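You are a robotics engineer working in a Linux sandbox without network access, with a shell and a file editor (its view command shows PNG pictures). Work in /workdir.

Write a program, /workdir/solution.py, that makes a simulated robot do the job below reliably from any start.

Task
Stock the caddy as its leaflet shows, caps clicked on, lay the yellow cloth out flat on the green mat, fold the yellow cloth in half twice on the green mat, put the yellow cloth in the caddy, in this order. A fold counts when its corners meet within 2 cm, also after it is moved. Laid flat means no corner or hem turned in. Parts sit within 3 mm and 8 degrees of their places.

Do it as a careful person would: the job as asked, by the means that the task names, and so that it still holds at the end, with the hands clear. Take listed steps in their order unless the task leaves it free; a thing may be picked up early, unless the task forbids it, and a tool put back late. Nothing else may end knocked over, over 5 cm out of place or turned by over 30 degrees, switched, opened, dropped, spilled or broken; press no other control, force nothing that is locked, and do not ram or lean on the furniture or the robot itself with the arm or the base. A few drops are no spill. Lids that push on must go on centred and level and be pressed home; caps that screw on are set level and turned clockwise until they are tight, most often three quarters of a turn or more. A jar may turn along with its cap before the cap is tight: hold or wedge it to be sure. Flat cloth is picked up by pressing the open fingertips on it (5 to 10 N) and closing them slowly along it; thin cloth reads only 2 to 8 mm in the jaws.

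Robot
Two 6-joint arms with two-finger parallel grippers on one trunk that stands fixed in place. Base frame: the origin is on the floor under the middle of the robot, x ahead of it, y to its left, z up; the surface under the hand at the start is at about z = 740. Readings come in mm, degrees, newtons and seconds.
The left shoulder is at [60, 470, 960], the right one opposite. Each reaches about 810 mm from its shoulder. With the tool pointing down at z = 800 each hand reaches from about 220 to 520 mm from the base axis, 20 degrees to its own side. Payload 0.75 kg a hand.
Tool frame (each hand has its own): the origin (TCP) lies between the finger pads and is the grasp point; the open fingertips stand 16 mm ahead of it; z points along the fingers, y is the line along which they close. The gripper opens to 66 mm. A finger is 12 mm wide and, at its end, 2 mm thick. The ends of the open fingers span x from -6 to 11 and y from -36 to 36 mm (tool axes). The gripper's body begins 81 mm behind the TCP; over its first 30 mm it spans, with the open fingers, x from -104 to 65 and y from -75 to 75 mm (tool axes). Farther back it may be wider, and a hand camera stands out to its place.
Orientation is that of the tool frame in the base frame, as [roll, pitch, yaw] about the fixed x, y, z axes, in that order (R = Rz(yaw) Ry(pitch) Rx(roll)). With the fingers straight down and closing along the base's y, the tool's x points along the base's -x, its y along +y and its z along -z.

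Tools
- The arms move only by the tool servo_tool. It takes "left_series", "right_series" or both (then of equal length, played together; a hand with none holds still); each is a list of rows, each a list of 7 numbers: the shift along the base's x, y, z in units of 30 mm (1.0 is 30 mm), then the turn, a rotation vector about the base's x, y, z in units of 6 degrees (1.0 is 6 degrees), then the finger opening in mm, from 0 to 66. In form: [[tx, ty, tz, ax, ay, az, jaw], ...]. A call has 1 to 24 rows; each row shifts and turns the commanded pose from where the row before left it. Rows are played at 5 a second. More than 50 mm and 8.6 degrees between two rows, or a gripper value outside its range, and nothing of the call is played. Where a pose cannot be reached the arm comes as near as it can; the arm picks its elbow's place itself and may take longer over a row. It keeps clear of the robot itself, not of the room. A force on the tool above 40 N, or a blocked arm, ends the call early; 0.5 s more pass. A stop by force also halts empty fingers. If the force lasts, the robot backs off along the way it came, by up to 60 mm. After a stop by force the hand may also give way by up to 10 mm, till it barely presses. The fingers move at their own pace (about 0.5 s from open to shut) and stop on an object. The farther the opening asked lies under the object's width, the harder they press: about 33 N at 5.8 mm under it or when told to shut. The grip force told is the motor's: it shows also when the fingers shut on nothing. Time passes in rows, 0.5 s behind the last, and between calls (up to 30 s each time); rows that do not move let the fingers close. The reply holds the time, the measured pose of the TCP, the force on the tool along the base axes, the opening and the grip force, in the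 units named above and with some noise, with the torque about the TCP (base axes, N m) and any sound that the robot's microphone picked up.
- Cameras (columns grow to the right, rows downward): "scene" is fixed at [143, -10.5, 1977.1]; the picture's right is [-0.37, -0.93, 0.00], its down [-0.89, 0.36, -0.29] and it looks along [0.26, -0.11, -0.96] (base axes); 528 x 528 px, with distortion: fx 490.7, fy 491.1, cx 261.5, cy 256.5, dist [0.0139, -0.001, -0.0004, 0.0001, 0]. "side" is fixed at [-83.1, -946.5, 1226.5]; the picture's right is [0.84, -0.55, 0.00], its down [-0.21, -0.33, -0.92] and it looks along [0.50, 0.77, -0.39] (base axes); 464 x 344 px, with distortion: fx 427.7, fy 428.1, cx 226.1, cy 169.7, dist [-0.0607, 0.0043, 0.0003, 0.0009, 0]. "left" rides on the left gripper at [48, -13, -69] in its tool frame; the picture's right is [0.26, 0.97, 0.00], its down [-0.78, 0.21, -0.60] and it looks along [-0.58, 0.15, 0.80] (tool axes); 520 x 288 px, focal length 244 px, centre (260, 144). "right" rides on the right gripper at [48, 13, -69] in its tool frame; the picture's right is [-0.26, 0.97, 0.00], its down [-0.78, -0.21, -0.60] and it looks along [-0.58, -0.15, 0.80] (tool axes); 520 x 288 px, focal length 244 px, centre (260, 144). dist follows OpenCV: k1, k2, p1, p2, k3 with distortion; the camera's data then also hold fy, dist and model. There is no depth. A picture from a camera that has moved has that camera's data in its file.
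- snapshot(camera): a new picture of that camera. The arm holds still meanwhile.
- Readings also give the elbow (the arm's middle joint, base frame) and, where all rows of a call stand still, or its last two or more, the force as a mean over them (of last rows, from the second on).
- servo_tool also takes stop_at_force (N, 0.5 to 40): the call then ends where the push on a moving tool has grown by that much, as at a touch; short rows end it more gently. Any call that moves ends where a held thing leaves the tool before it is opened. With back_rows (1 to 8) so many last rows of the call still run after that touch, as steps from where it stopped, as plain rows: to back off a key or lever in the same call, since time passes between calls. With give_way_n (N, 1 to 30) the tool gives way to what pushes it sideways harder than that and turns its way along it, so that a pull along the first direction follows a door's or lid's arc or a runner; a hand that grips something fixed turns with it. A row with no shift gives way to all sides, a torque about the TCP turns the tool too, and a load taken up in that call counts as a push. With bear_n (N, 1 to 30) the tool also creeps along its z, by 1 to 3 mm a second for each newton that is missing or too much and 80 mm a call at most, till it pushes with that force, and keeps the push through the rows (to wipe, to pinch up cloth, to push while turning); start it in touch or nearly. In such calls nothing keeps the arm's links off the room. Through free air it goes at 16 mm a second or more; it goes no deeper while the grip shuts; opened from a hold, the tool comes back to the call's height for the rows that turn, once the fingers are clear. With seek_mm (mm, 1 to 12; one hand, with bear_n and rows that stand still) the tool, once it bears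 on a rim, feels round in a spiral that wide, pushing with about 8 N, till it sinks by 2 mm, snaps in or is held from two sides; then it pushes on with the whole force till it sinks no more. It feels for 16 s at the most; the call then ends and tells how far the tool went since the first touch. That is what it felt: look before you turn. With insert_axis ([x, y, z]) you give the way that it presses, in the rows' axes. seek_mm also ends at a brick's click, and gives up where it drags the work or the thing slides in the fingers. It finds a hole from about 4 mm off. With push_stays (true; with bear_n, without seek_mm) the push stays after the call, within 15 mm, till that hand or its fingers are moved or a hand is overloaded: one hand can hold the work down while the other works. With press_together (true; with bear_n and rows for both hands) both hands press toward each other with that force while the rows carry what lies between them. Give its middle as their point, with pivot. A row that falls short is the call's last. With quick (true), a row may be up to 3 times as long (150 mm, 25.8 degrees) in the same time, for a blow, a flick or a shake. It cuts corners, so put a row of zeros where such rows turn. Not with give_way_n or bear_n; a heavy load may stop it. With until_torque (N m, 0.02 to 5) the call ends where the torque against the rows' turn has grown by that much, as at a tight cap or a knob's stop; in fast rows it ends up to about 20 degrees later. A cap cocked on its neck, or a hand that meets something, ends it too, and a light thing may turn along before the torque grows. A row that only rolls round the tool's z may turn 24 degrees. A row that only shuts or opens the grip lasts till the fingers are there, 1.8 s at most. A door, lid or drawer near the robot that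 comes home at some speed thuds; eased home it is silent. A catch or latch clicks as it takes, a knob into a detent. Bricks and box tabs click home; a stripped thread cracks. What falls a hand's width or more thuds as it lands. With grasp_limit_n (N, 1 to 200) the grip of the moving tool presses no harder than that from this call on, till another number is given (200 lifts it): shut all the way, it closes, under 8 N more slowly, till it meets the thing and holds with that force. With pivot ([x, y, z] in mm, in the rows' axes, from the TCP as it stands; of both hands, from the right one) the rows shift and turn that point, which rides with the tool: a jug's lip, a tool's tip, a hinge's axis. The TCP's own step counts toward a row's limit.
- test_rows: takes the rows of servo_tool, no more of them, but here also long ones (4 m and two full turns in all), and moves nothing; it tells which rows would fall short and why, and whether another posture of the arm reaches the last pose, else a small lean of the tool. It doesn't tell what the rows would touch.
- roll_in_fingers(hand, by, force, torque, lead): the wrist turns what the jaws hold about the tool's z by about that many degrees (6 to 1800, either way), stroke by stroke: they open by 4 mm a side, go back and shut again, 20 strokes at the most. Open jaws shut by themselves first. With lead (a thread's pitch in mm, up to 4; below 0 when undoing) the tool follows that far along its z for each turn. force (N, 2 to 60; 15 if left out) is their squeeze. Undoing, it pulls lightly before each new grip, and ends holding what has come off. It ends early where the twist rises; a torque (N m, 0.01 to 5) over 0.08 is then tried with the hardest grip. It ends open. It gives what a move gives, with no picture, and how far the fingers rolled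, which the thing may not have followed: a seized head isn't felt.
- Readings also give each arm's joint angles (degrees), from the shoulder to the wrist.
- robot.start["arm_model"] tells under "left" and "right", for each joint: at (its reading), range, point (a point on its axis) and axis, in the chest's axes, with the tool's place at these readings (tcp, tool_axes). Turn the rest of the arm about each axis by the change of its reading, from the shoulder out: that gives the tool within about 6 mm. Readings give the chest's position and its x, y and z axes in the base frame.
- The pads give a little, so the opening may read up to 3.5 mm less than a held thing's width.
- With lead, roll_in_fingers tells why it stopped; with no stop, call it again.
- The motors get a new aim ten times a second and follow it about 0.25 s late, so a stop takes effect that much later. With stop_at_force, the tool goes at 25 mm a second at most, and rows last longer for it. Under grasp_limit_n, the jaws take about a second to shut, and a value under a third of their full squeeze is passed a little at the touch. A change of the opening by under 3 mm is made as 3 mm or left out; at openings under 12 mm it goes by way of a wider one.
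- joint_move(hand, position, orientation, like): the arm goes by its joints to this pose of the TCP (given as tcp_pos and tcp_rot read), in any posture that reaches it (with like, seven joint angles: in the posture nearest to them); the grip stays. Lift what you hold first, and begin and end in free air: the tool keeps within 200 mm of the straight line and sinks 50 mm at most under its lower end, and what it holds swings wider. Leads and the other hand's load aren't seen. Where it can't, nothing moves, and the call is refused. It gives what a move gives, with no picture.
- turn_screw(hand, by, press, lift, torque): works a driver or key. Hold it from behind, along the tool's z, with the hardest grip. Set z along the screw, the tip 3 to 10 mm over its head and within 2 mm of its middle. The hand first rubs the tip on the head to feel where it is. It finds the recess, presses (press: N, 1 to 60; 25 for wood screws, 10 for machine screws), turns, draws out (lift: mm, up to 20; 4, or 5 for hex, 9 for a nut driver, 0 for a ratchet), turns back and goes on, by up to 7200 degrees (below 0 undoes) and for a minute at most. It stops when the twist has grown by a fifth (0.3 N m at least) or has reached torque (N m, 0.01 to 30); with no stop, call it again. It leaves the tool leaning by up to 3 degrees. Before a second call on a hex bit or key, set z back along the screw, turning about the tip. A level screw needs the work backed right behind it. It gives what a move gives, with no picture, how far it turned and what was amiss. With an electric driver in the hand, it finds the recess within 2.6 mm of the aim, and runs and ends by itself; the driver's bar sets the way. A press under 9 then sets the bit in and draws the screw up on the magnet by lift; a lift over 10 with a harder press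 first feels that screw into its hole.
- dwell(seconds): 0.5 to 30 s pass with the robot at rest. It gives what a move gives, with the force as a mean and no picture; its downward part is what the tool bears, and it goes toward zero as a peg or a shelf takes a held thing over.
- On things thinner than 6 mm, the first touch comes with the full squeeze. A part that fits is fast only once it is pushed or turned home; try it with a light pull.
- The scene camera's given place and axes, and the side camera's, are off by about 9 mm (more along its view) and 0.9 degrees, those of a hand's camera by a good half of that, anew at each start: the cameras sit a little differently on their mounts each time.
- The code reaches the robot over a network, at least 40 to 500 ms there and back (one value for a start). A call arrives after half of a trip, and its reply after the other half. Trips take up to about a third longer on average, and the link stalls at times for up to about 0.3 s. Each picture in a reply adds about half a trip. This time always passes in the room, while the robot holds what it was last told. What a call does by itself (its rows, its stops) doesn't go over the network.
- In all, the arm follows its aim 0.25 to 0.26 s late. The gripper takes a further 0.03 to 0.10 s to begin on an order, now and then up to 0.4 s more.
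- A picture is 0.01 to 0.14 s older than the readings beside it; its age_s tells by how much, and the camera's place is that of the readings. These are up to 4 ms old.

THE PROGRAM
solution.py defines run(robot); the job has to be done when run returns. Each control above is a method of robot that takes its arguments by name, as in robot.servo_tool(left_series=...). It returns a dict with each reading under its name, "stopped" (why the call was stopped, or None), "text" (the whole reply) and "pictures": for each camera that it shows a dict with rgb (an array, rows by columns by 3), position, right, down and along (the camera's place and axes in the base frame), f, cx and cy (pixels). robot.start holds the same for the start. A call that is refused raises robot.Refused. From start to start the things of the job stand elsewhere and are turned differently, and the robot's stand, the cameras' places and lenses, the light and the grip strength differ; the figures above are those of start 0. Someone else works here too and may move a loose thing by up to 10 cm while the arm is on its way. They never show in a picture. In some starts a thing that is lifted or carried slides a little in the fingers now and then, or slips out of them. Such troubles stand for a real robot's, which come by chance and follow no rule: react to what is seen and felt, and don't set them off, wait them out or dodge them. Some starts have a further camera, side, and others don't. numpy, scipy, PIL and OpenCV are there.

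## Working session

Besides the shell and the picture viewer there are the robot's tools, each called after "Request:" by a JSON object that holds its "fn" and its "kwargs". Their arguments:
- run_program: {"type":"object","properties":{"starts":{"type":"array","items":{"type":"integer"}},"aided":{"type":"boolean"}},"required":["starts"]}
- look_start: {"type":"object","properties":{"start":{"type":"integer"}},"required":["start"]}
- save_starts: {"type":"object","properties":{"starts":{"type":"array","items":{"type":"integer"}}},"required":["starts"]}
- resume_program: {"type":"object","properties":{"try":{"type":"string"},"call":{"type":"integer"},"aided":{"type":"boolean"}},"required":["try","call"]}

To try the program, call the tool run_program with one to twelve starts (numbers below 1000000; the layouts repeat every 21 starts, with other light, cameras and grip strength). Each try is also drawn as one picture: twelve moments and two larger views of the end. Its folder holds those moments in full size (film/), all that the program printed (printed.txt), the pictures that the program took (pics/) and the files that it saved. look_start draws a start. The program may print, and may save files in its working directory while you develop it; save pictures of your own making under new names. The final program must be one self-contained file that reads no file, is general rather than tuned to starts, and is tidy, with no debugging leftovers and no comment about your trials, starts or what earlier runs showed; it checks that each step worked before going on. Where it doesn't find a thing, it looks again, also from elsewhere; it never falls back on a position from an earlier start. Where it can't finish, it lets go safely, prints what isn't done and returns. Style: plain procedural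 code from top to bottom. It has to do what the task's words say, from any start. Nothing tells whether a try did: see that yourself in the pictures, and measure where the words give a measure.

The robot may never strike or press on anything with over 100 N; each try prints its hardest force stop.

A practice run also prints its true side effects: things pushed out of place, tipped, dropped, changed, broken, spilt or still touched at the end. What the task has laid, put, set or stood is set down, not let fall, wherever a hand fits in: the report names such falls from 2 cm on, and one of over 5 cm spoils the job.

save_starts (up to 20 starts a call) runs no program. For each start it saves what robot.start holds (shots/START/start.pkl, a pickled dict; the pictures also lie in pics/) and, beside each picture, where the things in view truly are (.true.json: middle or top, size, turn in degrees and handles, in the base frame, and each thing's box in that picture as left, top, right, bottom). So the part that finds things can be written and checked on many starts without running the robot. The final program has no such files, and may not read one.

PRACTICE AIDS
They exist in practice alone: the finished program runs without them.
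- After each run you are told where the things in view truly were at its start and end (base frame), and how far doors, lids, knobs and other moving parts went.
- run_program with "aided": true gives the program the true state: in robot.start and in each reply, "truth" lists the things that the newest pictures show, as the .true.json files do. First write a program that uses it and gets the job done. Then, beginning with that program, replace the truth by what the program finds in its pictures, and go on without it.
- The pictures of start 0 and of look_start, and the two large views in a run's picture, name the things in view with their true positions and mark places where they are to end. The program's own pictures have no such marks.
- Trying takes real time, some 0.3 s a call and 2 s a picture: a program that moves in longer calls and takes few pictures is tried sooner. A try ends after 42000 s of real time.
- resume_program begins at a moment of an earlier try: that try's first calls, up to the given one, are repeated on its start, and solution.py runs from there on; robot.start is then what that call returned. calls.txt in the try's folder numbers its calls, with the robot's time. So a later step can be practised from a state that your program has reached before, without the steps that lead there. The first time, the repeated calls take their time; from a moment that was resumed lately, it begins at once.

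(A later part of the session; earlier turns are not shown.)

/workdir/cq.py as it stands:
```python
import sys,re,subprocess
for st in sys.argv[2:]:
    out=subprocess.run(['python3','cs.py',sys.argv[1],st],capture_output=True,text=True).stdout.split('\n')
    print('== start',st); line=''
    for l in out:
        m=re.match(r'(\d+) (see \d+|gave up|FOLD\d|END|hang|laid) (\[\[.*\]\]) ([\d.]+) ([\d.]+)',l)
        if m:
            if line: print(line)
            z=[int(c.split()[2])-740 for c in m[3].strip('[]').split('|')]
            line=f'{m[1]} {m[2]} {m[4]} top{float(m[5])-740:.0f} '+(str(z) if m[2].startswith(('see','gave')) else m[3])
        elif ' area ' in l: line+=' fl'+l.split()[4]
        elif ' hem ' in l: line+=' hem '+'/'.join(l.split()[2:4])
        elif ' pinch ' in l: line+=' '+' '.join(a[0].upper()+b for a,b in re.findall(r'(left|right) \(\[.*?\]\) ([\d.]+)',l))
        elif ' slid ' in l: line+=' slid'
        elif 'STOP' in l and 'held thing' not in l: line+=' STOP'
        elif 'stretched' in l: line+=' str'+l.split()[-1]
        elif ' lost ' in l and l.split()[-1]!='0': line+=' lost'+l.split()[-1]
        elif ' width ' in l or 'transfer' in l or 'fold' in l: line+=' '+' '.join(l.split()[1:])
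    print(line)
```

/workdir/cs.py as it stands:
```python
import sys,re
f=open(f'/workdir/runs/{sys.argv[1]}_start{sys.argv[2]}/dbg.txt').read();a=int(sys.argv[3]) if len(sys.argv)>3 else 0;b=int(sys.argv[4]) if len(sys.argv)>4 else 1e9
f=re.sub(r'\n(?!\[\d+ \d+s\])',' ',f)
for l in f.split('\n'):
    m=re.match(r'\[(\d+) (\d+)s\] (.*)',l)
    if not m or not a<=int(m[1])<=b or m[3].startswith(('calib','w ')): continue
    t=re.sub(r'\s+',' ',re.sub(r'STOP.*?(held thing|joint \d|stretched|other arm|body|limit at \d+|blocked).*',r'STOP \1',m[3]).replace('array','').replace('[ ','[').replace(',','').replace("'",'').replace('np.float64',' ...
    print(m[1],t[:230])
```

Request:
{"fn": "run_program", "kwargs": {"starts": [0,1,2,3,5,7,9,10,11,13,14,19], "aided": true}}

```text
start 0: the program ran to its end; ended at 442 s after 276 calls; force stops 1, the hardest at 40 N; side effects: none; picture: runs/038_start0/film.png
truly, at the start (base frame, mm): blue spray bottle middle [393.0, -454.0, 793.0], turned -93.0 degrees; swab tube middle [340.0, -459.0, 781.0], turned 42.0 degrees; yellow dusting brush middle [289.0, -250.0, 785.0], turned -97.0 degrees; red air puffer middle [359.0, -151.0, 796.0], turned -36.0 degrees; orange spray cap middle [302.0, -512.0, 752.0], turned -149.0 degrees; green swab lid middle [290.0, -336.0, 748.0], turned -67.0 degrees; yellow cloth middle [494.0, -137.0, 763.0], its own corners [[464.0, -95.0, 741.0], [408.0, -142.0, 764.0], [572.0, -219.0, 768.0], [532.0, -92.0, 741.0]], 22% lying open; green mat top [575.0, -34.0, 740.0], turned -90.0 degrees; caddy top [471.0, -310.0, 744.0], turned -90.0 degrees; white cleaning caddy middle [500.0, -310.0, 754.0], turned -90.0 degrees; brass thumb nut middle [357.0, -620.0, 750.0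], turned -90.0 degrees; finned aluminium block middle [447.0, -648.0, 757.0], turned -86.0 degrees; burnt processor middle [262.0, -633.0, 755.0], turned -90.0 degrees; caddy leaflet middle [763.0, -215.0, 873.0], turned -88.0 degrees; pink chip rest middle [262.0, -633.0, 746.0], turned -90.0 degrees; brass thumb nut middle [357.0, -676.0, 750.0], turned -90.0 degrees
truly, at the end (base frame, mm): blue spray bottle middle [393.0, -454.0, 793.0], turned -93.0 degrees; swab tube middle [340.0, -459.0, 781.0], turned 42.0 degrees; yellow dusting brush middle [289.0, -250.0, 785.0], turned -97.0 degrees; red air puffer middle [501.0, -594.0, 763.0], turned -154.0 degrees; orange spray cap middle [302.0, -512.0, 752.0], turned -149.0 degrees; green swab lid middle [290.0, -336.0, 748.0], turned -67.0 degrees; yellow cloth middle [481.0, -334.0, 749.0], its own corners [[554.0, -268.0, 745.0], [557.0, -269.0, 746.0], [550.0, -263.0, 747.0], [550.0, -284.0, 754.0]], 25% lying open; green mat top [575.0, -34.0, 740.0], turned -90.0 degrees; caddy top [471.0, -310.0, 744.0], turned -90.0 degrees; brass thumb nut middle [357.0, -620.0, 750.0], turned -90.0 degrees; finned aluminium block middle [447.0, -648.0, 757.0], turned -86.0 degrees; burnt processor middle [262.0, -633.0, 755.0], turned -90.0 degrees; brass thumb nut middle [357.0, -676.0, 750.0], turned -90.0 degrees; pink chip rest middle [262.0, -633.0, 746.0], turned -90.0 degrees; white cleaning caddy middle [500.0, -310.0, 754.0], turned -90.0 degrees; white data lead middle [392.0, 672.0, 743.0]

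start 1: the program ran to its end; ended at 485 s after 254 calls; force stops 0; side effects: none; picture: runs/038_start1/film.png
truly, at the start (base frame, mm): blue spray bottle middle [412.0, -444.0, 793.0], turned 9.0 degrees; swab tube middle [510.0, -413.0, 781.0], turned 136.0 degrees; yellow dusting brush middle [323.0, -205.0, 785.0], turned -73.0 degrees; red air puffer middle [404.0, 41.0, 796.0], turned -85.0 degrees; orange spray cap middle [329.0, -28.0, 752.0], turned -75.0 degrees; green swab lid middle [328.0, -149.0, 748.0], turned 165.0 degrees; yellow cloth middle [509.0, -32.0, 756.0], its own corners [[458.0, 3.0, 741.0], [438.0, -77.0, 749.0], [621.0, -75.0, 741.0], [522.0, 33.0, 741.0]], 27% lying open; green mat top [574.0, 16.0, 740.0], turned -90.0 degrees; caddy top [471.0, -260.0, 744.0], turned -90.0 degrees; white cleaning caddy middle [500.0, -260.0, 754.0], turned -90.0 degrees
truly, at the end (base frame, mm): blue spray bottle middle [412.0, -444.0, 793.0], turned 9.0 degrees; swab tube middle [510.0, -413.0, 781.0], turned 136.0 degrees; yellow dusting brush middle [323.0, -205.0, 785.0], turned -73.0 degrees; red air puffer middle [521.0, -595.0, 763.0], turned -159.0 degrees; orange spray cap middle [414.0, -519.0, 751.0], turned -71.0 degrees; green swab lid middle [484.0, -492.0, 747.0], turned 110.0 degrees; yellow cloth middle [444.0, 46.0, 742.0], its own corners [[590.0, -102.0, 741.0], [590.0, 189.0, 750.0], [296.0, 192.0, 741.0], [310.0, -102.0, 742.0]], 97% lying open; green mat top [574.0, 16.0, 740.0], turned -90.0 degrees; caddy top [471.0, -260.0, 744.0], turned -90.0 degrees; brass thumb nut middle [357.0, -570.0, 750.0], turned -90.0 degrees; finned aluminium block middle [447.0, -598.0, 757.0], turned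 -86.0 degrees; brass thumb nut middle [357.0, -626.0, 750.0], turned -90.0 degrees; burnt processor middle [262.0, -583.0, 755.0], turned -90.0 degrees; pink chip rest middle [262.0, -583.0, 746.0], turned -90.0 degrees; white cleaning caddy middle [500.0, -260.0, 754.0], turned -90.0 degrees; white data lead middle [392.0, 722.0, 743.0]
[251 480s] the cloth could not be laid out flat

start 2: the program ran to its end; ended at 353 s after 209 calls; force stops 0; side effects: none; picture: runs/038_start2/film.png
truly, at the start (base frame, mm): blue spray bottle middle [427.0, 68.0, 793.0], turned 163.0 degrees; swab tube middle [472.0, -370.0, 781.0], turned -32.0 degrees; yellow dusting brush middle [280.0, -174.0, 785.0], turned -78.0 degrees; red air puffer middle [368.0, -4.0, 796.0], turned 71.0 degrees; orange spray cap middle [292.0, -382.0, 752.0], turned -180.0 degrees; green swab lid middle [316.0, -304.0, 748.0], turned 39.0 degrees; yellow cloth middle [538.0, 10.0, 758.0], its own corners [[502.0, 43.0, 741.0], [480.0, -34.0, 747.0], [645.0, -58.0, 741.0], [556.0, 65.0, 741.0]], 24% lying open; green mat top [574.0, 65.0, 740.0], turned -90.0 degrees; caddy top [471.0, -210.0, 744.0], turned -90.0 degrees; white cleaning caddy middle [500.0, -210.0, 754.0], turned -90.0 degrees
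truly, at the end (base frame, mm): blue spray bottle middle [515.0, -430.0, 757.0], turned 95.0 degrees; swab tube middle [472.0, -370.0, 781.0], turned -32.0 degrees; yellow dusting brush middle [280.0, -174.0, 785.0], turned -78.0 degrees; red air puffer middle [409.0, -475.0, 763.0], turned -56.0 degrees; orange spray cap middle [292.0, -382.0, 752.0], turned -180.0 degrees; green swab lid middle [316.0, -304.0, 748.0], turned 39.0 degrees; yellow cloth middle [486.0, -243.0, 753.0], its own corners [[568.0, -188.0, 747.0], [563.0, -181.0, 745.0], [556.0, -197.0, 769.0], [554.0, -200.0, 763.0]], 24% lying open; green mat top [574.0, 65.0, 740.0], turned -90.0 degrees; caddy top [471.0, -210.0, 744.0], turned -90.0 degrees; brass thumb nut middle [357.0, -520.0, 750.0], turned -90.0 degrees; finned aluminium block middle [447.0, -548.0, 757.0], turned -86.0 degrees; brass thumb nut middle [357.0, -576.0, 750.0], turned -90.0 degrees; burnt processor middle [262.0, -533.0, 755.0], turned -90.0 degrees; pink chip rest middle [262.0, -533.0, 746.0], turned -90.0 degrees; black clamp bar middle [257.0, -718.0, 744.0], turned -88.0 degrees; white cleaning caddy middle [500.0, -210.0, 754.0], turned -90.0 degrees

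start 3: the program ran to its end; ended at 496 s after 279 calls; force stops 1, the hardest at 40 N; side effects: none; picture: runs/038_start3/film.png
truly, at the start (base frame, mm): blue spray bottle middle [374.0, -201.0, 793.0], turned 73.0 degrees; swab tube middle [353.0, -400.0, 781.0], turned -75.0 degrees; yellow dusting brush middle [367.0, -288.0, 785.0], turned -96.0 degrees; red air puffer middle [504.0, -71.0, 796.0], turned 70.0 degrees; orange spray cap middle [372.0, 80.0, 752.0], turned 139.0 degrees; green swab lid middle [482.0, -410.0, 748.0], turned -130.0 degrees; yellow cloth middle [565.0, 8.0, 758.0], its own corners [[520.0, 42.0, 741.0], [475.0, -22.0, 754.0], [668.0, -53.0, 741.0], [560.0, 66.0, 755.0]], 27% lying open; green mat top [624.0, 15.0, 740.0], turned -90.0 degrees; caddy top [521.0, -260.0, 744.0], turned -90.0 degrees; white cleaning caddy middle [550.0, -260.0, 754.0], turned -90.0 degrees
truly, at the end (base frame, mm): blue spray bottle middle [374.0, -201.0, 793.0], turned 73.0 degrees; swab tube middle [353.0, -400.0, 781.0], turned -75.0 degrees; yellow dusting brush middle [367.0, -288.0, 785.0], turned -96.0 degrees; red air puffer middle [444.0, -583.0, 762.0], turned -4.0 degrees; orange spray cap middle [354.0, -525.0, 751.0], turned 84.0 degrees; green swab lid middle [482.0, -410.0, 748.0], turned -130.0 degrees; yellow cloth middle [392.0, -19.0, 748.0], its own corners [[336.0, 156.0, 741.0], [311.0, -74.0, 778.0], [484.0, -99.0, 741.0], [318.0, -84.0, 741.0]], 42% lying open; green mat top [624.0, 15.0, 740.0], turned -90.0 degrees; caddy top [521.0, -260.0, 744.0], turned -90.0 degrees; brass thumb nut middle [407.0, -570.0, 750.0], turned -90.0 degrees; burnt processor middle [312.0, -583.0, 755.0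], turned -90.0 degrees; pink chip rest middle [312.0, -583.0, 746.0], turned -90.0 degrees; brass thumb nut middle [407.0, -626.0, 750.0], turned -90.0 degrees; finned aluminium block middle [497.0, -598.0, 757.0], turned -86.0 degrees; black clamp bar middle [307.0, -768.0, 744.0], turned -88.0 degrees; white data lead middle [442.0, 722.0, 743.0]
[276 491s] the cloth could not be laid out flat

start 5: the program ran to its end; ended at 431 s after 237 calls; force stops 1, the hardest at 40 N; side effects: none; picture: runs/038_start5/film.png
truly, at the start (base frame, mm): blue spray bottle middle [294.0, 38.0, 793.0], turned -24.0 degrees; swab tube middle [456.0, -414.0, 781.0], turned 94.0 degrees; yellow dusting brush middle [314.0, -206.0, 785.0], turned -88.0 degrees; red air puffer middle [491.0, -79.0, 796.0], turned 46.0 degrees; orange spray cap middle [314.0, -79.0, 752.0], turned -86.0 degrees; green swab lid middle [362.0, -398.0, 748.0], turned -97.0 degrees; yellow cloth middle [481.0, 24.0, 758.0], its own corners [[432.0, 59.0, 741.0], [399.0, -10.0, 747.0], [594.0, -38.0, 741.0], [481.0, 83.0, 748.0]], 28% lying open; green mat top [574.0, 15.0, 740.0], turned -90.0 degrees; caddy top [471.0, -260.0, 744.0], turned -90.0 degrees; white cleaning caddy middle [500.0, -260.0, 754.0], turned -90.0 degrees
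truly, at the end (base frame, mm): blue spray bottle middle [448.0, -536.0, 768.0], turned -17.0 degrees; swab tube middle [457.0, -414.0, 781.0], turned 94.0 degrees; yellow dusting brush middle [314.0, -206.0, 785.0], turned -88.0 degrees; red air puffer middle [514.0, -431.0, 762.0], turned -33.0 degrees; orange spray cap middle [639.0, -563.0, 751.0], turned -40.0 degrees; green swab lid middle [362.0, -398.0, 748.0], turned -97.0 degrees; yellow cloth middle [478.0, -278.0, 750.0], its own corners [[555.0, -194.0, 751.0], [544.0, -239.0, 755.0], [528.0, -207.0, 750.0], [560.0, -215.0, 748.0]], 29% lying open; green mat top [574.0, 15.0, 740.0], turned -90.0 degrees; caddy top [471.0, -260.0, 744.0], turned -90.0 degrees; brass thumb nut middle [357.0, -570.0, 750.0], turned -90.0 degrees; finned aluminium block middle [447.0, -600.0, 757.0], turned -87.0 degrees; burnt processor middle [262.0, -583.0, 755.0], turned -90.0 degrees; brass thumb nut middle [357.0, -626.0, 750.0], turned -90.0 degrees; pink chip rest middle [262.0, -583.0, 746.0], turned -90.0 degrees; white cleaning caddy middle [500.0, -260.0, 754.0], turned -90.0 degrees; white data lead middle [392.0, 722.0, 743.0]

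start 7: the program ran to its end; ended at 403 s after 257 calls; force stops 0; side effects: none; picture: runs/038_start7/film.png
truly, at the start (base frame, mm): blue spray bottle middle [301.0, -373.0, 793.0], turned -42.0 degrees; swab tube middle [459.0, -466.0, 781.0], turned 52.0 degrees; yellow dusting brush middle [287.0, -252.0, 785.0], turned -85.0 degrees; red air puffer middle [358.0, 7.0, 796.0], turned 175.0 degrees; orange spray cap middle [387.0, -417.0, 752.0], turned 33.0 degrees; green swab lid middle [330.0, -227.0, 748.0], turned -19.0 degrees; yellow cloth middle [488.0, 7.0, 757.0], its own corners [[452.0, 72.0, 741.0], [431.0, -51.0, 750.0], [536.0, -79.0, 741.0], [547.0, 57.0, 741.0]], 30% lying open; green mat top [574.0, 15.0, 740.0], turned -90.0 degrees; caddy top [471.0, -260.0, 744.0], turned -90.0 degrees; white cleaning caddy middle [500.0, -260.0, 754.0], turned -90.0 degrees
truly, at the end (base frame, mm): blue spray bottle middle [301.0, -373.0, 793.0], turned -42.0 degrees; swab tube middle [438.0, -416.0, 752.0], turned 37.0 degrees; yellow dusting brush middle [287.0, -252.0, 785.0], turned -85.0 degrees; red air puffer middle [512.0, -428.0, 763.0], turned 179.0 degrees; orange spray cap middle [365.0, -424.0, 751.0], turned 108.0 degrees; green swab lid middle [330.0, -227.0, 748.0], turned -19.0 degrees; yellow cloth middle [476.0, -282.0, 749.0], its own corners [[546.0, -196.0, 746.0], [538.0, -218.0, 751.0], [556.0, -246.0, 750.0], [547.0, -202.0, 745.0]], 28% lying open; green mat top [574.0, 15.0, 740.0], turned -90.0 degrees; caddy top [471.0, -260.0, 744.0], turned -90.0 degrees; brass thumb nut middle [357.0, -570.0, 750.0], turned -90.0 degrees; finned aluminium block middle [447.0, -598.0, 757.0], turned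 -86.0 degrees; brass thumb nut middle [357.0, -626.0, 750.0], turned -90.0 degrees; burnt processor middle [262.0, -583.0, 755.0], turned -90.0 degrees; pink chip rest middle [262.0, -583.0, 746.0], turned -90.0 degrees; white cleaning caddy middle [500.0, -260.0, 754.0], turned -90.0 degrees; white data lead middle [392.0, 722.0, 743.0]

start 9: the program ran to its end; ended at 500 s after 339 calls; force stops 0; side effects: none; picture: runs/038_start9/film.png
truly, at the start (base frame, mm): blue spray bottle middle [396.0, 22.0, 793.0], turned 56.0 degrees; swab tube middle [385.0, -441.0, 781.0], turned -100.0 degrees; yellow dusting brush middle [298.0, -294.0, 785.0], turned -74.0 degrees; red air puffer middle [264.0, 6.0, 796.0], turned 122.0 degrees; orange spray cap middle [295.0, -78.0, 752.0], turned 175.0 degrees; green swab lid middle [300.0, -350.0, 748.0], turned 98.0 degrees; yellow cloth middle [485.0, -70.0, 756.0], its own corners [[438.0, -37.0, 741.0], [412.0, -108.0, 745.0], [594.0, -115.0, 741.0], [481.0, 3.0, 743.0]], 28% lying open; green mat top [574.0, 15.0, 740.0], turned -90.0 degrees; caddy top [471.0, -260.0, 744.0], turned -90.0 degrees; white cleaning caddy middle [500.0, -260.0, 754.0], turned -90.0 degrees
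truly, at the end (base frame, mm): blue spray bottle middle [450.0, -536.0, 768.0], turned -6.0 degrees; swab tube middle [385.0, -441.0, 781.0], turned -100.0 degrees; yellow dusting brush middle [298.0, -294.0, 785.0], turned -74.0 degrees; red air puffer middle [586.0, -444.0, 762.0], turned 110.0 degrees; orange spray cap middle [523.0, -490.0, 750.0], turned -146.0 degrees; green swab lid middle [300.0, -350.0, 748.0], turned 98.0 degrees; yellow cloth middle [300.0, 35.0, 745.0], its own corners [[460.0, 55.0, 742.0], [235.0, 183.0, 774.0], [373.0, 50.0, 741.0], [308.0, -131.0, 741.0]], 57% lying open; green mat top [574.0, 15.0, 740.0], turned -90.0 degrees; caddy top [471.0, -260.0, 744.0], turned -90.0 degrees; brass thumb nut middle [357.0, -570.0, 750.0], turned -90.0 degrees; finned aluminium block middle [447.0, -600.0, 757.0], turned -85.0 degrees; brass thumb nut middle [357.0, -626.0, 750.0], turned -90.0 degrees; burnt processor middle [262.0, -583.0, 755.0], turned -90.0 degrees; pink chip rest middle [262.0, -583.0, 746.0], turned -90.0 degrees; white cleaning caddy middle [500.0, -260.0, 754.0], turned -90.0 degrees; white data lead middle [392.0, 722.0, 743.0]
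[336 497s] the cloth could not be laid out flat

start 10: the program ran to its end; ended at 484 s after 254 calls; force stops 0; side effects: clean cap on the floor; picture: runs/038_start10/film.png
truly, at the start (base frame, mm): blue spray bottle middle [306.0, -173.0, 793.0], turned -172.0 degrees; swab tube middle [393.0, -449.0, 781.0], turned -26.0 degrees; yellow dusting brush middle [291.0, -296.0, 785.0], turned -95.0 degrees; red air puffer middle [392.0, -38.0, 796.0], turned 162.0 degrees; orange spray cap middle [290.0, 63.0, 752.0], turned 79.0 degrees; green swab lid middle [281.0, -230.0, 748.0], turned 47.0 degrees; yellow cloth middle [424.0, 20.0, 758.0], its own corners [[393.0, 67.0, 741.0], [338.0, 8.0, 763.0], [504.0, -44.0, 741.0], [445.0, 79.0, 744.0]], 26% lying open; green mat top [574.0, 15.0, 740.0], turned -90.0 degrees; caddy top [471.0, -260.0, 744.0], turned -90.0 degrees; white cleaning caddy middle [500.0, -260.0, 754.0], turned -90.0 degrees
truly, at the end (base frame, mm): blue spray bottle middle [547.0, -514.0, 757.0], turned 36.0 degrees; swab tube middle [393.0, -449.0, 781.0], turned -26.0 degrees; yellow dusting brush middle [291.0, -296.0, 785.0], turned -95.0 degrees; red air puffer middle [492.0, -551.0, 763.0], turned -132.0 degrees; green swab lid middle [281.0, -230.0, 748.0], turned 47.0 degrees; yellow cloth middle [484.0, 33.0, 745.0], its own corners [[340.0, -104.0, 741.0], [607.0, -112.0, 741.0], [620.0, 165.0, 756.0], [341.0, 180.0, 741.0]], 87% lying open; green mat top [574.0, 15.0, 740.0], turned -90.0 degrees; caddy top [471.0, -260.0, 744.0], turned -90.0 degrees; brass thumb nut middle [357.0, -570.0, 750.0], turned -90.0 degrees; finned aluminium block middle [447.0, -598.0, 757.0], turned -86.0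 degrees; brass thumb nut middle [357.0, -626.0, 750.0], turned -90.0 degrees; burnt processor middle [262.0, -583.0, 755.0], turned -90.0 degrees; pink chip rest middle [262.0, -583.0, 746.0], turned -90.0 degrees; white cleaning caddy middle [500.0, -260.0, 754.0], turned -90.0 degrees; black clamp bar middle [257.0, -768.0, 744.0], turned -88.0 degrees; white data lead middle [392.0, 722.0, 743.0]
[251 479s] the cloth could not be laid out flat

start 11: the program ran to its end; ended at 523 s after 309 calls; force stops 0; side effects: none; picture: runs/038_start11/film.png
truly, at the start (base frame, mm): blue spray bottle middle [450.0, 74.0, 793.0], turned 150.0 degrees; swab tube middle [314.0, -292.0, 781.0], turned -127.0 degrees; yellow dusting brush middle [338.0, -154.0, 785.0], turned -86.0 degrees; red air puffer middle [304.0, -84.0, 796.0], turned 10.0 degrees; orange spray cap middle [395.0, -321.0, 752.0], turned 42.0 degrees; green swab lid middle [393.0, -373.0, 748.0], turned -87.0 degrees; yellow cloth middle [474.0, 16.0, 760.0], its own corners [[421.0, 87.0, 741.0], [416.0, -20.0, 741.0], [573.0, -9.0, 741.0], [467.0, 85.0, 751.0]], 26% lying open; green mat top [574.0, 115.0, 740.0], turned -90.0 degrees; caddy top [471.0, -160.0, 744.0], turned -90.0 degrees; white cleaning caddy middle [500.0, -160.0, 754.0], turned -90.0 degrees
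truly, at the end (base frame, mm): blue spray bottle middle [519.0, -395.0, 755.0], turned 90.0 degrees; swab tube middle [314.0, -292.0, 781.0], turned -127.0 degrees; yellow dusting brush middle [338.0, -154.0, 785.0], turned -86.0 degrees; red air puffer middle [453.0, -322.0, 763.0], turned -167.0 degrees; orange spray cap middle [395.0, -321.0, 752.0], turned 42.0 degrees; green swab lid middle [393.0, -373.0, 748.0], turned -87.0 degrees; yellow cloth middle [366.0, 143.0, 744.0], its own corners [[431.0, 112.0, 772.0], [435.0, 260.0, 741.0], [436.0, 262.0, 742.0], [415.0, 135.0, 744.0]], 37% lying open; green mat top [574.0, 115.0, 740.0], turned -90.0 degrees; caddy top [471.0, -160.0, 744.0], turned -90.0 degrees; brass thumb nut middle [357.0, -470.0, 750.0], turned -90.0 degrees; brass thumb nut middle [357.0, -526.0, 750.0], turned -90.0 degrees; finned aluminium block middle [447.0, -498.0, 757.0], turned -86.0 degrees; burnt processor middle [262.0, -483.0, 755.0], turned -90.0 degrees; pink chip rest middle [262.0, -483.0, 746.0], turned -90.0 degrees; black clamp bar middle [257.0, -668.0, 744.0], turned -88.0 degrees; test board leaflet middle [676.0, -688.0, 873.0], turned -90.0 degrees
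[306 519s] the cloth could not be laid out flat

start 13: the program ran to its end; ended at 264 s after 173 calls; force stops 0; side effects: none; picture: runs/038_start13/film.png
truly, at the start (base frame, mm): blue spray bottle middle [504.0, 33.0, 793.0], turned 24.0 degrees; swab tube middle [326.0, -223.0, 781.0], turned 152.0 degrees; yellow dusting brush middle [424.0, -403.0, 785.0], turned -61.0 degrees; red air puffer middle [382.0, -82.0, 796.0], turned 68.0 degrees; orange spray cap middle [317.0, -281.0, 752.0], turned 93.0 degrees; green swab lid middle [374.0, -415.0, 748.0], turned -58.0 degrees; yellow cloth middle [426.0, 8.0, 758.0], its own corners [[401.0, 60.0, 741.0], [340.0, 4.0, 748.0], [508.0, -81.0, 741.0], [476.0, 65.0, 763.0]], 27% lying open; green mat top [574.0, 15.0, 740.0], turned -90.0 degrees; caddy top [471.0, -260.0, 744.0], turned -90.0 degrees; white cleaning caddy middle [500.0, -260.0, 754.0], turned -90.0 degrees; caddy leaflet middle [753.0, -246.0, 873.0], turned -90.0 degrees; brass thumb nut middle [357.0, -570.0, 750.0], turned -90.0 degrees
truly, at the end (base frame, mm): blue spray bottle middle [515.0, -543.0, 757.0], turned 85.0 degrees; swab tube middle [326.0, -223.0, 781.0], turned 152.0 degrees; yellow dusting brush middle [424.0, -403.0, 785.0], turned -61.0 degrees; red air puffer middle [519.0, -435.0, 763.0], turned -8.0 degrees; orange spray cap middle [317.0, -281.0, 752.0], turned 93.0 degrees; green swab lid middle [374.0, -415.0, 748.0], turned -58.0 degrees; yellow cloth middle [484.0, -293.0, 752.0], its own corners [[557.0, -239.0, 758.0], [559.0, -228.0, 745.0], [561.0, -228.0, 747.0], [555.0, -233.0, 760.0]], 24% lying open; green mat top [574.0, 15.0, 740.0], turned -90.0 degrees; caddy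 top [471.0, -260.0, 744.0], turned -90.0 degrees; brass thumb nut middle [357.0, -570.0, 750.0], turned -90.0 degrees; finned aluminium block middle [447.0, -598.0, 757.0], turned -86.0 degrees; brass thumb nut middle [357.0, -626.0, 750.0], turned -90.0 degrees; burnt processor middle [262.0, -583.0, 755.0], turned -90.0 degrees; pink chip rest middle [262.0, -583.0, 746.0], turned -90.0 degrees; white cleaning caddy middle [500.0, -260.0, 754.0], turned -90.0 degrees; white data lead middle [392.0, 722.0, 743.0]

start 14: the program ran to its end; ended at 440 s after 249 calls; force stops 1, the hardest at 40 N; side effects: none; picture: runs/038_start14/film.png
truly, at the start (base frame, mm): blue spray bottle middle [425.0, 45.0, 793.0], turned 40.0 degrees; swab tube middle [318.0, -75.0, 781.0], turned 54.0 degrees; yellow dusting brush middle [323.0, -283.0, 785.0], turned -76.0 degrees; red air puffer middle [293.0, 7.0, 796.0], turned -171.0 degrees; orange spray cap middle [468.0, -402.0, 752.0], turned -161.0 degrees; green swab lid middle [326.0, -382.0, 748.0], turned -177.0 degrees; yellow cloth middle [555.0, -43.0, 755.0], its own corners [[517.0, -2.0, 741.0], [476.0, -64.0, 754.0], [645.0, -127.0, 741.0], [594.0, 7.0, 743.0]], 26% lying open; green mat top [574.0, 15.0, 740.0], turned -90.0 degrees; caddy top [471.0, -260.0, 744.0], turned -90.0 degrees; white cleaning caddy middle [500.0, -260.0, 754.0], turned -90.0 degrees; caddy leaflet middle [766.0, -248.0, 873.0], turned -91.0 degrees
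truly, at the end (base frame, mm): blue spray bottle middle [515.0, -521.0, 757.0], turned -123.0 degrees; swab tube middle [535.0, -463.0, 752.0], turned 131.0 degrees; yellow dusting brush middle [323.0, -283.0, 785.0], turned -76.0 degrees; red air puffer middle [460.0, -405.0, 763.0], turned 153.0 degrees; orange spray cap middle [495.0, -386.0, 751.0], turned -70.0 degrees; green swab lid middle [326.0, -382.0, 748.0], turned -177.0 degrees; yellow cloth middle [478.0, -286.0, 750.0], its own corners [[551.0, -213.0, 746.0], [551.0, -218.0, 745.0], [548.0, -228.0, 751.0], [545.0, -217.0, 748.0]], 26% lying open; green mat top [574.0, 15.0, 740.0], turned -90.0 degrees; caddy top [471.0, -260.0, 744.0], turned -90.0 degrees; brass thumb nut middle [357.0, -570.0, 750.0], turned -90.0 degrees; finned aluminium block middle [447.0, -598.0, 757.0], turned -86.0 degrees; brass thumb nut middle [357.0, -626.0, 750.0], turned -90.0 degrees; burnt processor middle [262.0, -583.0, 755.0], turned -90.0 degrees; pink chip rest middle [262.0, -583.0, 746.0], turned -90.0 degrees; white cleaning caddy middle [500.0, -260.0, 754.0], turned -90.0 degrees; black clamp bar middle [257.0, -768.0, 744.0], turned -88.0 degrees

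start 19: the program ran to its end; ended at 513 s after 275 calls; force stops 1, the hardest at 40 N; side effects: none; picture: runs/038_start19/film.png
truly, at the start (base frame, mm): blue spray bottle middle [319.0, -260.0, 793.0], turned -83.0 degrees; swab tube middle [308.0, -487.0, 781.0], turned 82.0 degrees; yellow dusting brush middle [403.0, -448.0, 785.0], turned -121.0 degrees; red air puffer middle [345.0, -132.0, 796.0], turned -47.0 degrees; orange spray cap middle [369.0, -31.0, 752.0], turned 73.0 degrees; green swab lid middle [285.0, -395.0, 748.0], turned 175.0 degrees; yellow cloth middle [522.0, -70.0, 758.0], its own corners [[470.0, -35.0, 741.0], [451.0, -103.0, 776.0], [628.0, -155.0, 741.0], [537.0, -12.0, 767.0]], 23% lying open; green mat top [574.0, -35.0, 740.0], turned -90.0 degrees; caddy top [471.0, -310.0, 744.0], turned -90.0 degrees; white cleaning caddy middle [500.0, -310.0, 754.0], turned -90.0 degrees
truly, at the end (base frame, mm): blue spray bottle middle [319.0, -260.0, 793.0], turned -83.0 degrees; swab tube middle [308.0, -487.0, 781.0], turned 82.0 degrees; yellow dusting brush middle [403.0, -448.0, 785.0], turned -121.0 degrees; red air puffer middle [469.0, -591.0, 763.0], turned 17.0 degrees; orange spray cap middle [477.0, -534.0, 752.0], turned 18.0 degrees; green swab lid middle [285.0, -395.0, 748.0], turned 175.0 degrees; yellow cloth middle [434.0, 43.0, 753.0], its own corners [[339.0, 10.0, 748.0], [442.0, 91.0, 741.0], [354.0, 80.0, 742.0], [514.0, 85.0, 741.0]], 30% lying open; green mat top [574.0, -35.0, 740.0], turned -90.0 degrees; caddy top [471.0, -310.0, 744.0], turned -90.0 degrees; brass thumb nut middle [357.0, -620.0, 750.0], turned -90.0 degrees; finned aluminium block middle [447.0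, -648.0, 757.0], turned -86.0 degrees; burnt processor middle [262.0, -633.0, 755.0], turned -90.0 degrees; brass thumb nut middle [357.0, -676.0, 750.0], turned -90.0 degrees; pink chip rest middle [262.0, -633.0, 746.0], turned -90.0 degrees; white cleaning caddy middle [500.0, -310.0, 754.0], turned -90.0 degrees; white data lead middle [392.0, 672.0, 743.0]
[272 508s] the cloth could not be laid out flat
```

```bash
cd /workdir
python3 cq.py 038 0 1 2 3 5 7 9 10 11 13 14 19 | cut -c1-190
```

```text
== start 0
16 see 0 0.22 top66 [1, 24, 28, 1] fl41.5 L3.1
35 see 1 0.31 top48 [1, 18, 1, 1] fl24.5 hem 68/True L4.2 R2.1 str246
59 see 2 0.41 top51 [1, 2, 1, 1] fl43.1 hem 61/True L6.8 R2.6 str318
91 see 3 0.34 top40 [4, 1, 26, 1] fl76.7 hem 57/True STOP STOP STOP STOP STOP
101 see 4 0.34 top40 [4, 1, 26, 1] fl72.6 hem 102/True L2.9 R2.1 str215
125 see 5 0.31 top39 [1, 13, 1, 4] fl37.4 L9.6
144 see 6 0.53 top39 [1, 4, 2, 1] fl67.4 hem 69/True L2.1 R2.3 str188
165 see 7 0.77 top30 [3, 1, 12, 4] fl9.1 hem 16/True L2.6 R2.3 str272
187 see 8 0.9 top25 [1, 1, 11, 1] fl14.3 slid
199 see 9 1.0 top9 [1, 1, 9, 1] fl4.8 L2.6 R2.6
220 FOLD1 0.5 top14 [[420 250 741|422 251 742|418 -40 752|417 -42 746]] fl5.0 L3.1
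245 FOLD2 0.26 top24 [[420 250 741|422 252 743|412 256 743|415 240 748]] fl7.0 STOP R3.4
261 hang 0.18 top114 [[527 -83 741|529 -82 742|526 -78 743|525 -97 750]]
264 laid 0.23 top67 [[547 -267 745|550 -268 746|544 -263 747|544 -284 752]]
272 FOLD2 0.25 top32 [[547 -267 745|550 -268 746|543 -262 747|543 -283 754]] fl9.4
275 END 0.25 top32 [[547 -267 745|550 -268 746|543 -262 747|543 -283 754]]
== start 1
30 see 0 0.27 top56 [1, 9, 1, 1] fl21.5 L3.8
49 see 1 0.26 top63 [1, 27, 1, 1] fl34.6 hem 260/False L2.4
68 see 2 0.31 top43 [8, 15, 3, 1] fl32.0 hem 118/True L3.5 R3.1 str234
89 see 3 0.6 top50 [3, 7, 27, 1] fl88.3 hem 30/True L2.4 R2.4 str254
111 see 4 0.88 top28 [2, 4, 1, 4] fl16.1 slid
123 see 5 0.98 top7 [1, 5, 1, 4] fl5.8 L2.4 R2.4
144 FOLD1 0.51 top12 [[415 -38 742|414 255 747|412 262 741|416 -34 741]] fl6.2 L8.0 fold: back
165 FOLD1 0.48 top23 [[403 -42 741|416 248 746|412 262 741|394 -33 741]] fl17.7 fold: AGAIN
170 see 0 0.48 top23 [1, 6, 1, 1] fl17.5 hem 27/True L5.6 R3.8 str265
191 see 1 0.48 top35 [2, 1, 1, 1] fl67.9 hem 61/True L2.4 R4.2 str265
216 see 2 0.55 top32 [1, 7, 1, 1] fl7.8 hem 40/True L2.4 R2.4 str248
239 see 3 0.86 top27 [2, 1, 1, 2] fl22.2 slid
251 see 4 0.97 top18 [1, 10, 1, 2] fl11.7
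254 END 0.97 top18 [[576 -95 741|573 196 750|279 197 741|296 -97 742]]
== start 2
23 see 0 0.24 top58 [1, 7, 1, 1] fl16.9 L7.8
42 see 1 0.24 top59 [1, 1, 3, 1] fl22.9 hem 103/True L3.7 R2.8 str147
63 see 2 0.59 top59 [1, 5, 6, 1] fl32.6 hem 78/True L9.6 R2.2 str220
85 see 3 0.84 top27 [1, 7, 2, 1] fl15.7 slid
97 see 4 0.98 top23 [1, 7, 3, 1] fl20.6 slid
109 see 5 0.94 top14 [1, 7, 3, 1] fl11.5 slid
121 see 6 0.98 top15 [2, 7, 4, 1] fl9.1 slid
133 see 7 0.98 top13 [2, 7, 4, 1] fl7.2 L2.5 R2.5
154 FOLD1 0.51 top15 [[431 261 743|428 256 741|434 -37 741|430 -23 742]] fl5.0 L4.7
179 FOLD2 0.27 top27 [[431 261 743|428 256 741|422 246 767|420 244 759]] fl5.6 R5.6
195 hang 0.14 top101 [[550 -7 741|545 -2 741|547 -7 757|542 -11 755]]
198 laid 0.2 top64 [[565 -188 747|561 -181 745|554 -196 767|551 -200 762]]
206 FOLD2 0.24 top47 [[565 -188 747|561 -181 745|553 -197 769|551 -200 763]] fl14.1
209 END 0.24 top47 [[565 -188 747|561 -181 745|553 -197 769|551 -200 763]]
== start 3
23 see 0 0.27 top56 [1, 14, 1, 15] fl21.8 L9.9
42 see 1 0.27 top58 [10, 25, 1, 7] fl30.1 hem 46/True L12.1 R11.4 str199
64 see 2 0.53 top43 [28, 13, 1, 8] fl47.7 hem 49/True L4.9 R2.9 str174
85 see 3 0.76 top37 [17, 20, 1, 9] fl20.9 slid
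97 see 4 0.92 top31 [1, 17, 1, 12] fl19.8 STOP slid
109 see 5 0.92 top24 [2, 17, 1, 12] fl24.2 slid
121 see 6 0.94 top21 [2, 17, 1, 12] fl19.7 hem 33/True L2.6 R10.0 str257
142 see 7 0.82 top35 [3, 8, 1, 13] fl9.8 slid
154 see 8 0.95 top17 [3, 16, 1, 17] fl9.9 slid
166 see 9 0.98 top17 [5, 17, 1, 17] fl8.6 slid
178 see 10 0.99 top17 [3, 17, 1, 17] fl13.0 L2.6 R2.6
199 FOLD1 0.53 top18 [[479 255 747|477 252 741|483 -40 741|478 -30 758]] fl7.1 L4.8 STOP fold: back STOP
219 FOLD1 0.37 top19 [[479 255 747|477 252 741|483 123 745|468 139 744]] fl4.2 fold: AGAIN
224 see 0 0.37 top19 [7, 1, 5, 4] fl5.4 hem 35/True L10.9 R2.4 str292
254 see 1 0.44 top29 [3, 20, 1, 1] fl15.1 hem 58/True L11.9 R3.1 str220
276 see 2 0.42 top38 [1, 38, 1, 1] fl19.2
279 END 0.42 top38 [[333 161 741|310 -69 778|483 -93 741|317 -79 741]]
== start 5
30 see 0 0.28 top61 [1, 7, 1, 8] fl15.1 L2.8
49 see 1 0.42 top36 [3, 5, 7, 1] fl85.5 hem 51/True L7.3 R2.0 str133
70 see 2 0.48 top58 [1, 1, 18, 2] fl29.1 hem 43/True L2.2 R3.1 str218
92 see 3 0.8 top32 [1, 1, 15, 1] fl22.0 slid
104 see 4 0.89 top28 [1, 2, 16, 1] fl21.0 slid
116 see 5 0.9 top22 [1, 2, 20, 1] fl21.0 slid
128 see 6 0.97 top19 [1, 2, 12, 1] fl9.7 hem 7/True L2.5 R2.5 str280
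149 see 7 0.86 top29 [1, 1, 7, 1] fl8.0 slid
161 see 8 0.99 top11 [1, 1, 7, 1] fl6.0 L2.5 R2.5
182 FOLD1 0.52 top12 [[442 255 745|438 -38 742|424 -46 751|443 244 744]] fl9.9 L2.8
207 FOLD2 0.26 top28 [[441 254 746|432 231 750|417 256 749|444 239 744]] fl8.0 STOP R3.4
223 hang 0.21 top104 [[549 -17 745|542 -62 749|522 -30 743|555 -36 744]]
226 laid 0.25 top74 [[568 -212 751|556 -257 754|542 -223 750|572 -232 747]]
234 FOLD2 0.29 top26 [[568 -211 751|556 -256 755|541 -223 750|572 -232 748]] fl11.8
237 END 0.29 top26 [[568 -211 751|556 -256 755|541 -223 750|572 -232 748]]
== start 7
16 see 0 0.3 top57 [1, 10, 1, 1] fl32.6 L7.5
35 see 1 0.4 top54 [10, 9, 4, 1] fl53.5 hem 43/True L6.4 R2.2 str172
56 see 2 0.72 top26 [17, 4, 2, 1] fl11.4 slid
68 see 3 0.76 top22 [17, 11, 3, 1] fl6.9 hem 23/True L2.6 R2.4 str205
90 see 4 0.73 top29 [6, 14, 4, 1] fl12.3 slid
102 see 5 0.79 top18 [3, 6, 1, 1] fl9.1 hem 26/True L2.9 R2.6 str217
124 see 6 0.74 top28 [1, 6, 1, 1] fl14.2 slid
136 see 7 0.79 top24 [1, 7, 1, 1] fl10.2 hem 35/True L2.6 R2.4 str225
157 see 8 0.9 top35 [1, 1, 15, 1] fl11.2 slid
169 see 9 0.99 top8 [1, 1, 1, 1] fl7.6 slid
181 see 10 1.0 top7 [1, 1, 1, 1] fl5.5 L2.4 R2.6
202 FOLD1 0.53 top11 [[432 260 742|432 -32 742|430 -35 741|430 257 741]] fl4.9 L5.1
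227 FOLD2 0.27 top18 [[432 260 742|421 253 748|426 248 749|430 257 741]] fl5.9 R7.5
243 hang 0.21 top108 [[534 -20 742|527 -42 746|547 -71 745|532 -23 741]]
246 laid 0.26 top65 [[549 -201 746|540 -224 751|559 -252 748|549 -207 745]]
254 FOLD2 0.28 top30 [[548 -201 746|539 -223 751|557 -251 750|549 -207 745]] fl6.8
257 END 0.28 top30 [[548 -201 746|539 -223 751|557 -251 750|549 -207 745]]
== start 9
33 see 0 0.28 top58 [1, 5, 1, 3] fl49.2 L2.4
55 see 1 0.35 top47 [23, 18, 1, 15] fl26.2 hem 34/True L9.1 R11.5 str330 fold: dropped [3.5 0.0]
91 see 2 0.17 top64 [2, 6, 1, 33] fl15.7 lost106 L3.5
113 see 3 0.19 top74 [42, 1, 11, 69] fl33.5 hem 114/True L4.5 R3.1 str148
140 see 4 0.22 top66 [20, 4, 4, 55] fl17.6 hem 106/True L8.8 R5.2 str182
164 see 5 0.72 top45 [1, 1, 18, 1] fl18.2 hem 15/True L2.4 R2.4 str269
189 see 6 0.86 top29 [1, 1, 1, 1] fl6.5 slid
204 see 7 0.98 top13 [1, 1, 1, 1] fl7.5 slid
219 see 8 0.96 top14 [1, 1, 1, 1] fl5.6 slid
234 see 9 0.98 top13 [-7, 1, 1, 1] fl4.0 slid
249 see 10 0.98 top11 [1, 1, 1, 1] fl6.9 L2.4 R2.4
273 FOLD1 0.51 top14 [[425 260 743|430 257 743|437 -35 742|434 -36 741]] fl7.3 L3.1 STOP fold: back STOP
296 FOLD1 0.41 top54 [[425 260 743|430 257 743|385 145 747|406 37 741]] fl30.6 fold: AGAIN
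304 see 0 0.41 top54 [3, 3, 7, 1] fl31.4 hem 45/True L2.4 R2.4 str330
336 see 1 0.57 top34 [2, 34, 1, 1] fl21.7
339 END 0.57 top34 [[458 57 742|233 184 774|371 52 741|307 -129 741]]
== start 10
30 see 0 0.26 top64 [1, 23, 1, 4] fl22.2 L12.4
49 see 1 0.27 top62 [1, 28, 1, 1] fl16.3 hem 48/True L2.9 R2.5 str295
77 see 2 0.36 top49 [1, 1, 22, 1] fl51.8 hem 81/True L10.1 R3.6 str132
98 see 3 0.35 top45 [1, 1, 25, 1] fl41.3 hem 59/True L4.2 R3.8 str250
122 see 4 0.36 top55 [1, 2, 20, 3] fl72.5 hem 64/True L9.2 R4.8 str158
143 see 5 0.56 top49 [1, 1, 8, 1] fl15.2 hem 43/True L6.7 R2.3 str180
164 see 6 0.78 top34 [1, 1, 1, 1] fl13.8 hem 45/True L0.0 R2.3 L2.5 str207
194 see 7 0.74 top35 [1, 22, 1, 1] fl21.6 slid
206 see 8 0.84 top24 [1, 14, 7, 1] fl22.6 STOP slid
218 see 9 0.89 top20 [0, 13, 2, 1] fl20.8 slid
230 see 10 0.87 top20 [1, 13, 10, 1] fl22.9 hem 29/True L2.3 R2.3 str228
251 see 11 0.87 top28 [1, 1, 16, 1] fl11.9
254 END 0.87 top28 [[329 -91 741|596 -93 741|602 184 756|323 193 741]]
== start 11
23 see 0 0.28 top62 [1, 1, 1, 5] fl46.5 L13.0
42 see 1 0.33 top46 [1, 1, 1, 1] fl80.6 hem 260/False L7.9
61 see 2 0.33 top37 [2, 7, 4, 2] fl69.1 hem 34/True L4.1 R0.0 R3.1 str233
94 see 3 0.32 top40 [17, 5, 9, 1] fl26.2 hem 77/True L7.7 R2.4 str249
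117 see 4 0.45 top35 [1, 8, 35, 10] fl73.8 hem 63/True L1.9 R2.4 str312
145 see 5 0.59 top40 [2, 1, 3, 1] fl27.1 hem 35/True L8.4 R3.6 str258
167 see 6 0.87 top27 [13, 1, 3, 1] fl9.2 slid
179 see 7 0.89 top29 [12, 1, 2, 4] fl7.4 slid
191 see 8 0.86 top20 [12, 1, 1, 1] fl7.6 slid
203 see 9 0.9 top28 [13, 1, 1, 3] fl20.6 hem 13/True L2.6 R2.6 str280
224 see 10 0.86 top30 [9, 1, 1, 8] fl15.4 slid
236 see 11 0.96 top12 [9, 1, 1, 3] fl7.0 slid
248 see 12 0.99 top9 [-3, 1, 1, 8] fl4.6 slid
260 see 13 0.98 top9 [8, 1, 1, 7] fl6.8 L2.6 R2.6
281 FOLD1 0.51 top15 [[421 -39 741|432 257 741|433 260 742|428 -32 750]] fl7.6 L2.6 STOP fold: back STOP STOP STOP
301 FOLD1 0.37 top32 [[427 109 772|432 257 741|433 259 742|411 132 744]] fl7.8 fold: AGAIN
306 see 0 0.37 top32 [32, 1, 2, 4] fl7.5
309 END 0.37 top32 [[427 109 772|432 257 741|433 259 742|411 132 744]]
== start 13
23 see 0 0.3 top54 [1, 8, 1, 1] fl57.7 L3.5
42 see 1 0.38 top54 [7, 6, 3, 2] fl36.5 hem 42/True L10.5 R2.4 str173
63 see 2 0.78 top29 [1, 14, 4, 1] fl30.9 hem 12/True L11.2 R2.8 str264
85 see 3 0.85 top32 [1, 1, 1, 1] fl9.3 slid
97 see 4 0.99 top8 [1, 1, 1, 1] fl4.6 L4.5 R2.4
118 FOLD1 0.51 top11 [[425 -36 741|418 259 741|421 261 742|426 -34 741]] fl6.5 L6.6
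143 FOLD2 0.27 top20 [[418 250 755|418 259 741|421 261 742|416 255 755]] fl5.2 R6.6
159 hang 0.15 top106 [[547 -57 749|544 -50 741|546 -50 742|544 -52 747]]
162 laid 0.22 top63 [[552 -241 758|554 -230 745|556 -230 747|551 -235 759]]
170 FOLD2 0.24 top46 [[552 -241 758|554 -230 745|556 -230 747|550 -235 760]] fl9.1
173 END 0.24 top46 [[552 -241 758|554 -230 745|556 -230 747|550 -235 760]]
== start 14
30 see 0 0.26 top49 [1, 14, 1, 3] fl17.9 L15.1
49 see 1 0.32 top48 [9, 8, 1, 2] fl32.3 hem 43/True L3.8 R0.0 R2.0 str243
83 see 2 0.65 top39 [1, -49, 4, 5] fl39.0 hem 35/True L6.1 R2.3 str180
104 see 3 0.84 top26 [1, 11, 1, 2] fl44.8 slid
116 see 4 0.91 top22 [1, 12, 1, 3] fl29.2 STOP slid
128 see 5 0.92 top22 [1, 12, 1, 3] fl39.7 slid
140 see 6 0.93 top21 [1, 11, 1, 3] fl34.3 hem 30/True L2.6 R2.6 str274
161 see 7 0.84 top30 [1, 4, 3, 3] fl9.6 slid
173 see 8 0.98 top11 [1, 10, 1, 3] fl6.1 L2.6 R2.6
194 FOLD1 0.5 top11 [[425 260 741|423 250 741|421 -37 746|424 -36 747]] fl4.2 L5.2
219 FOLD2 0.26 top20 [[425 260 741|423 250 741|418 252 746|419 258 743]] fl6.1 R9.3
235 hang 0.18 top103 [[535 -28 742|534 -36 741|534 -41 745|529 -32 744]]
238 laid 0.24 top58 [[549 -211 746|548 -217 745|547 -227 751|543 -216 748]]
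246 FOLD2 0.26 top31 [[548 -211 746|548 -216 745|545 -226 751|542 -215 748]] fl45.9
249 END 0.26 top31 [[548 -211 746|548 -216 745|545 -226 751|542 -215 748]]
== start 19
23 see 0 0.23 top66 [1, 36, 1, 27] fl26.4 L2.7
42 see 1 0.35 top41 [1, 1, 1, 1] fl37.1 hem 89/True L2.4 R2.5 str312
71 see 2 0.52 top28 [1, 1, 1, 14] fl42.0 hem 35/True L2.5 R0.0 R2.4 str265
102 see 3 0.48 top31 [1, 3, 1, 16] fl92.7 hem 86/True L7.6 R2.5 str168
124 see 4 0.68 top29 [3, 1, 1, 14] fl43.2 hem 32/True L2.5 R2.4 str225
147 see 5 0.76 top35 [12, 1, 1, 35] fl12.8 slid
159 see 6 0.81 top19 [14, 1, 1, 13] fl17.8 hem 33/True L2.5 R1.9 str236
181 see 7 0.75 top35 [14, 1, 1, 13] fl17.7 slid
193 see 8 0.82 top33 [6, 1, 1, 14] fl13.2 hem 32/True L2.4 R4.3 str212
214 see 9 0.77 top25 [7, 1, 1, 23] fl11.0 slid
226 see 10 0.82 top18 [17, 1, 1, 13] fl11.6 hem 23/True L2.5 R6.6 str236
247 see 11 0.72 top41 [8, 1, 1, 13] fl8.1 hem 39/True L3.4 R9.3 fold: dropped [2.5 0.0] STOP STOP STOP
272 see 12 0.3 top46 [8, 1, 2, 1] fl27.9
275 END 0.3 top46 [[339 10 748|442 90 741|354 80 742|514 84 741]]
```

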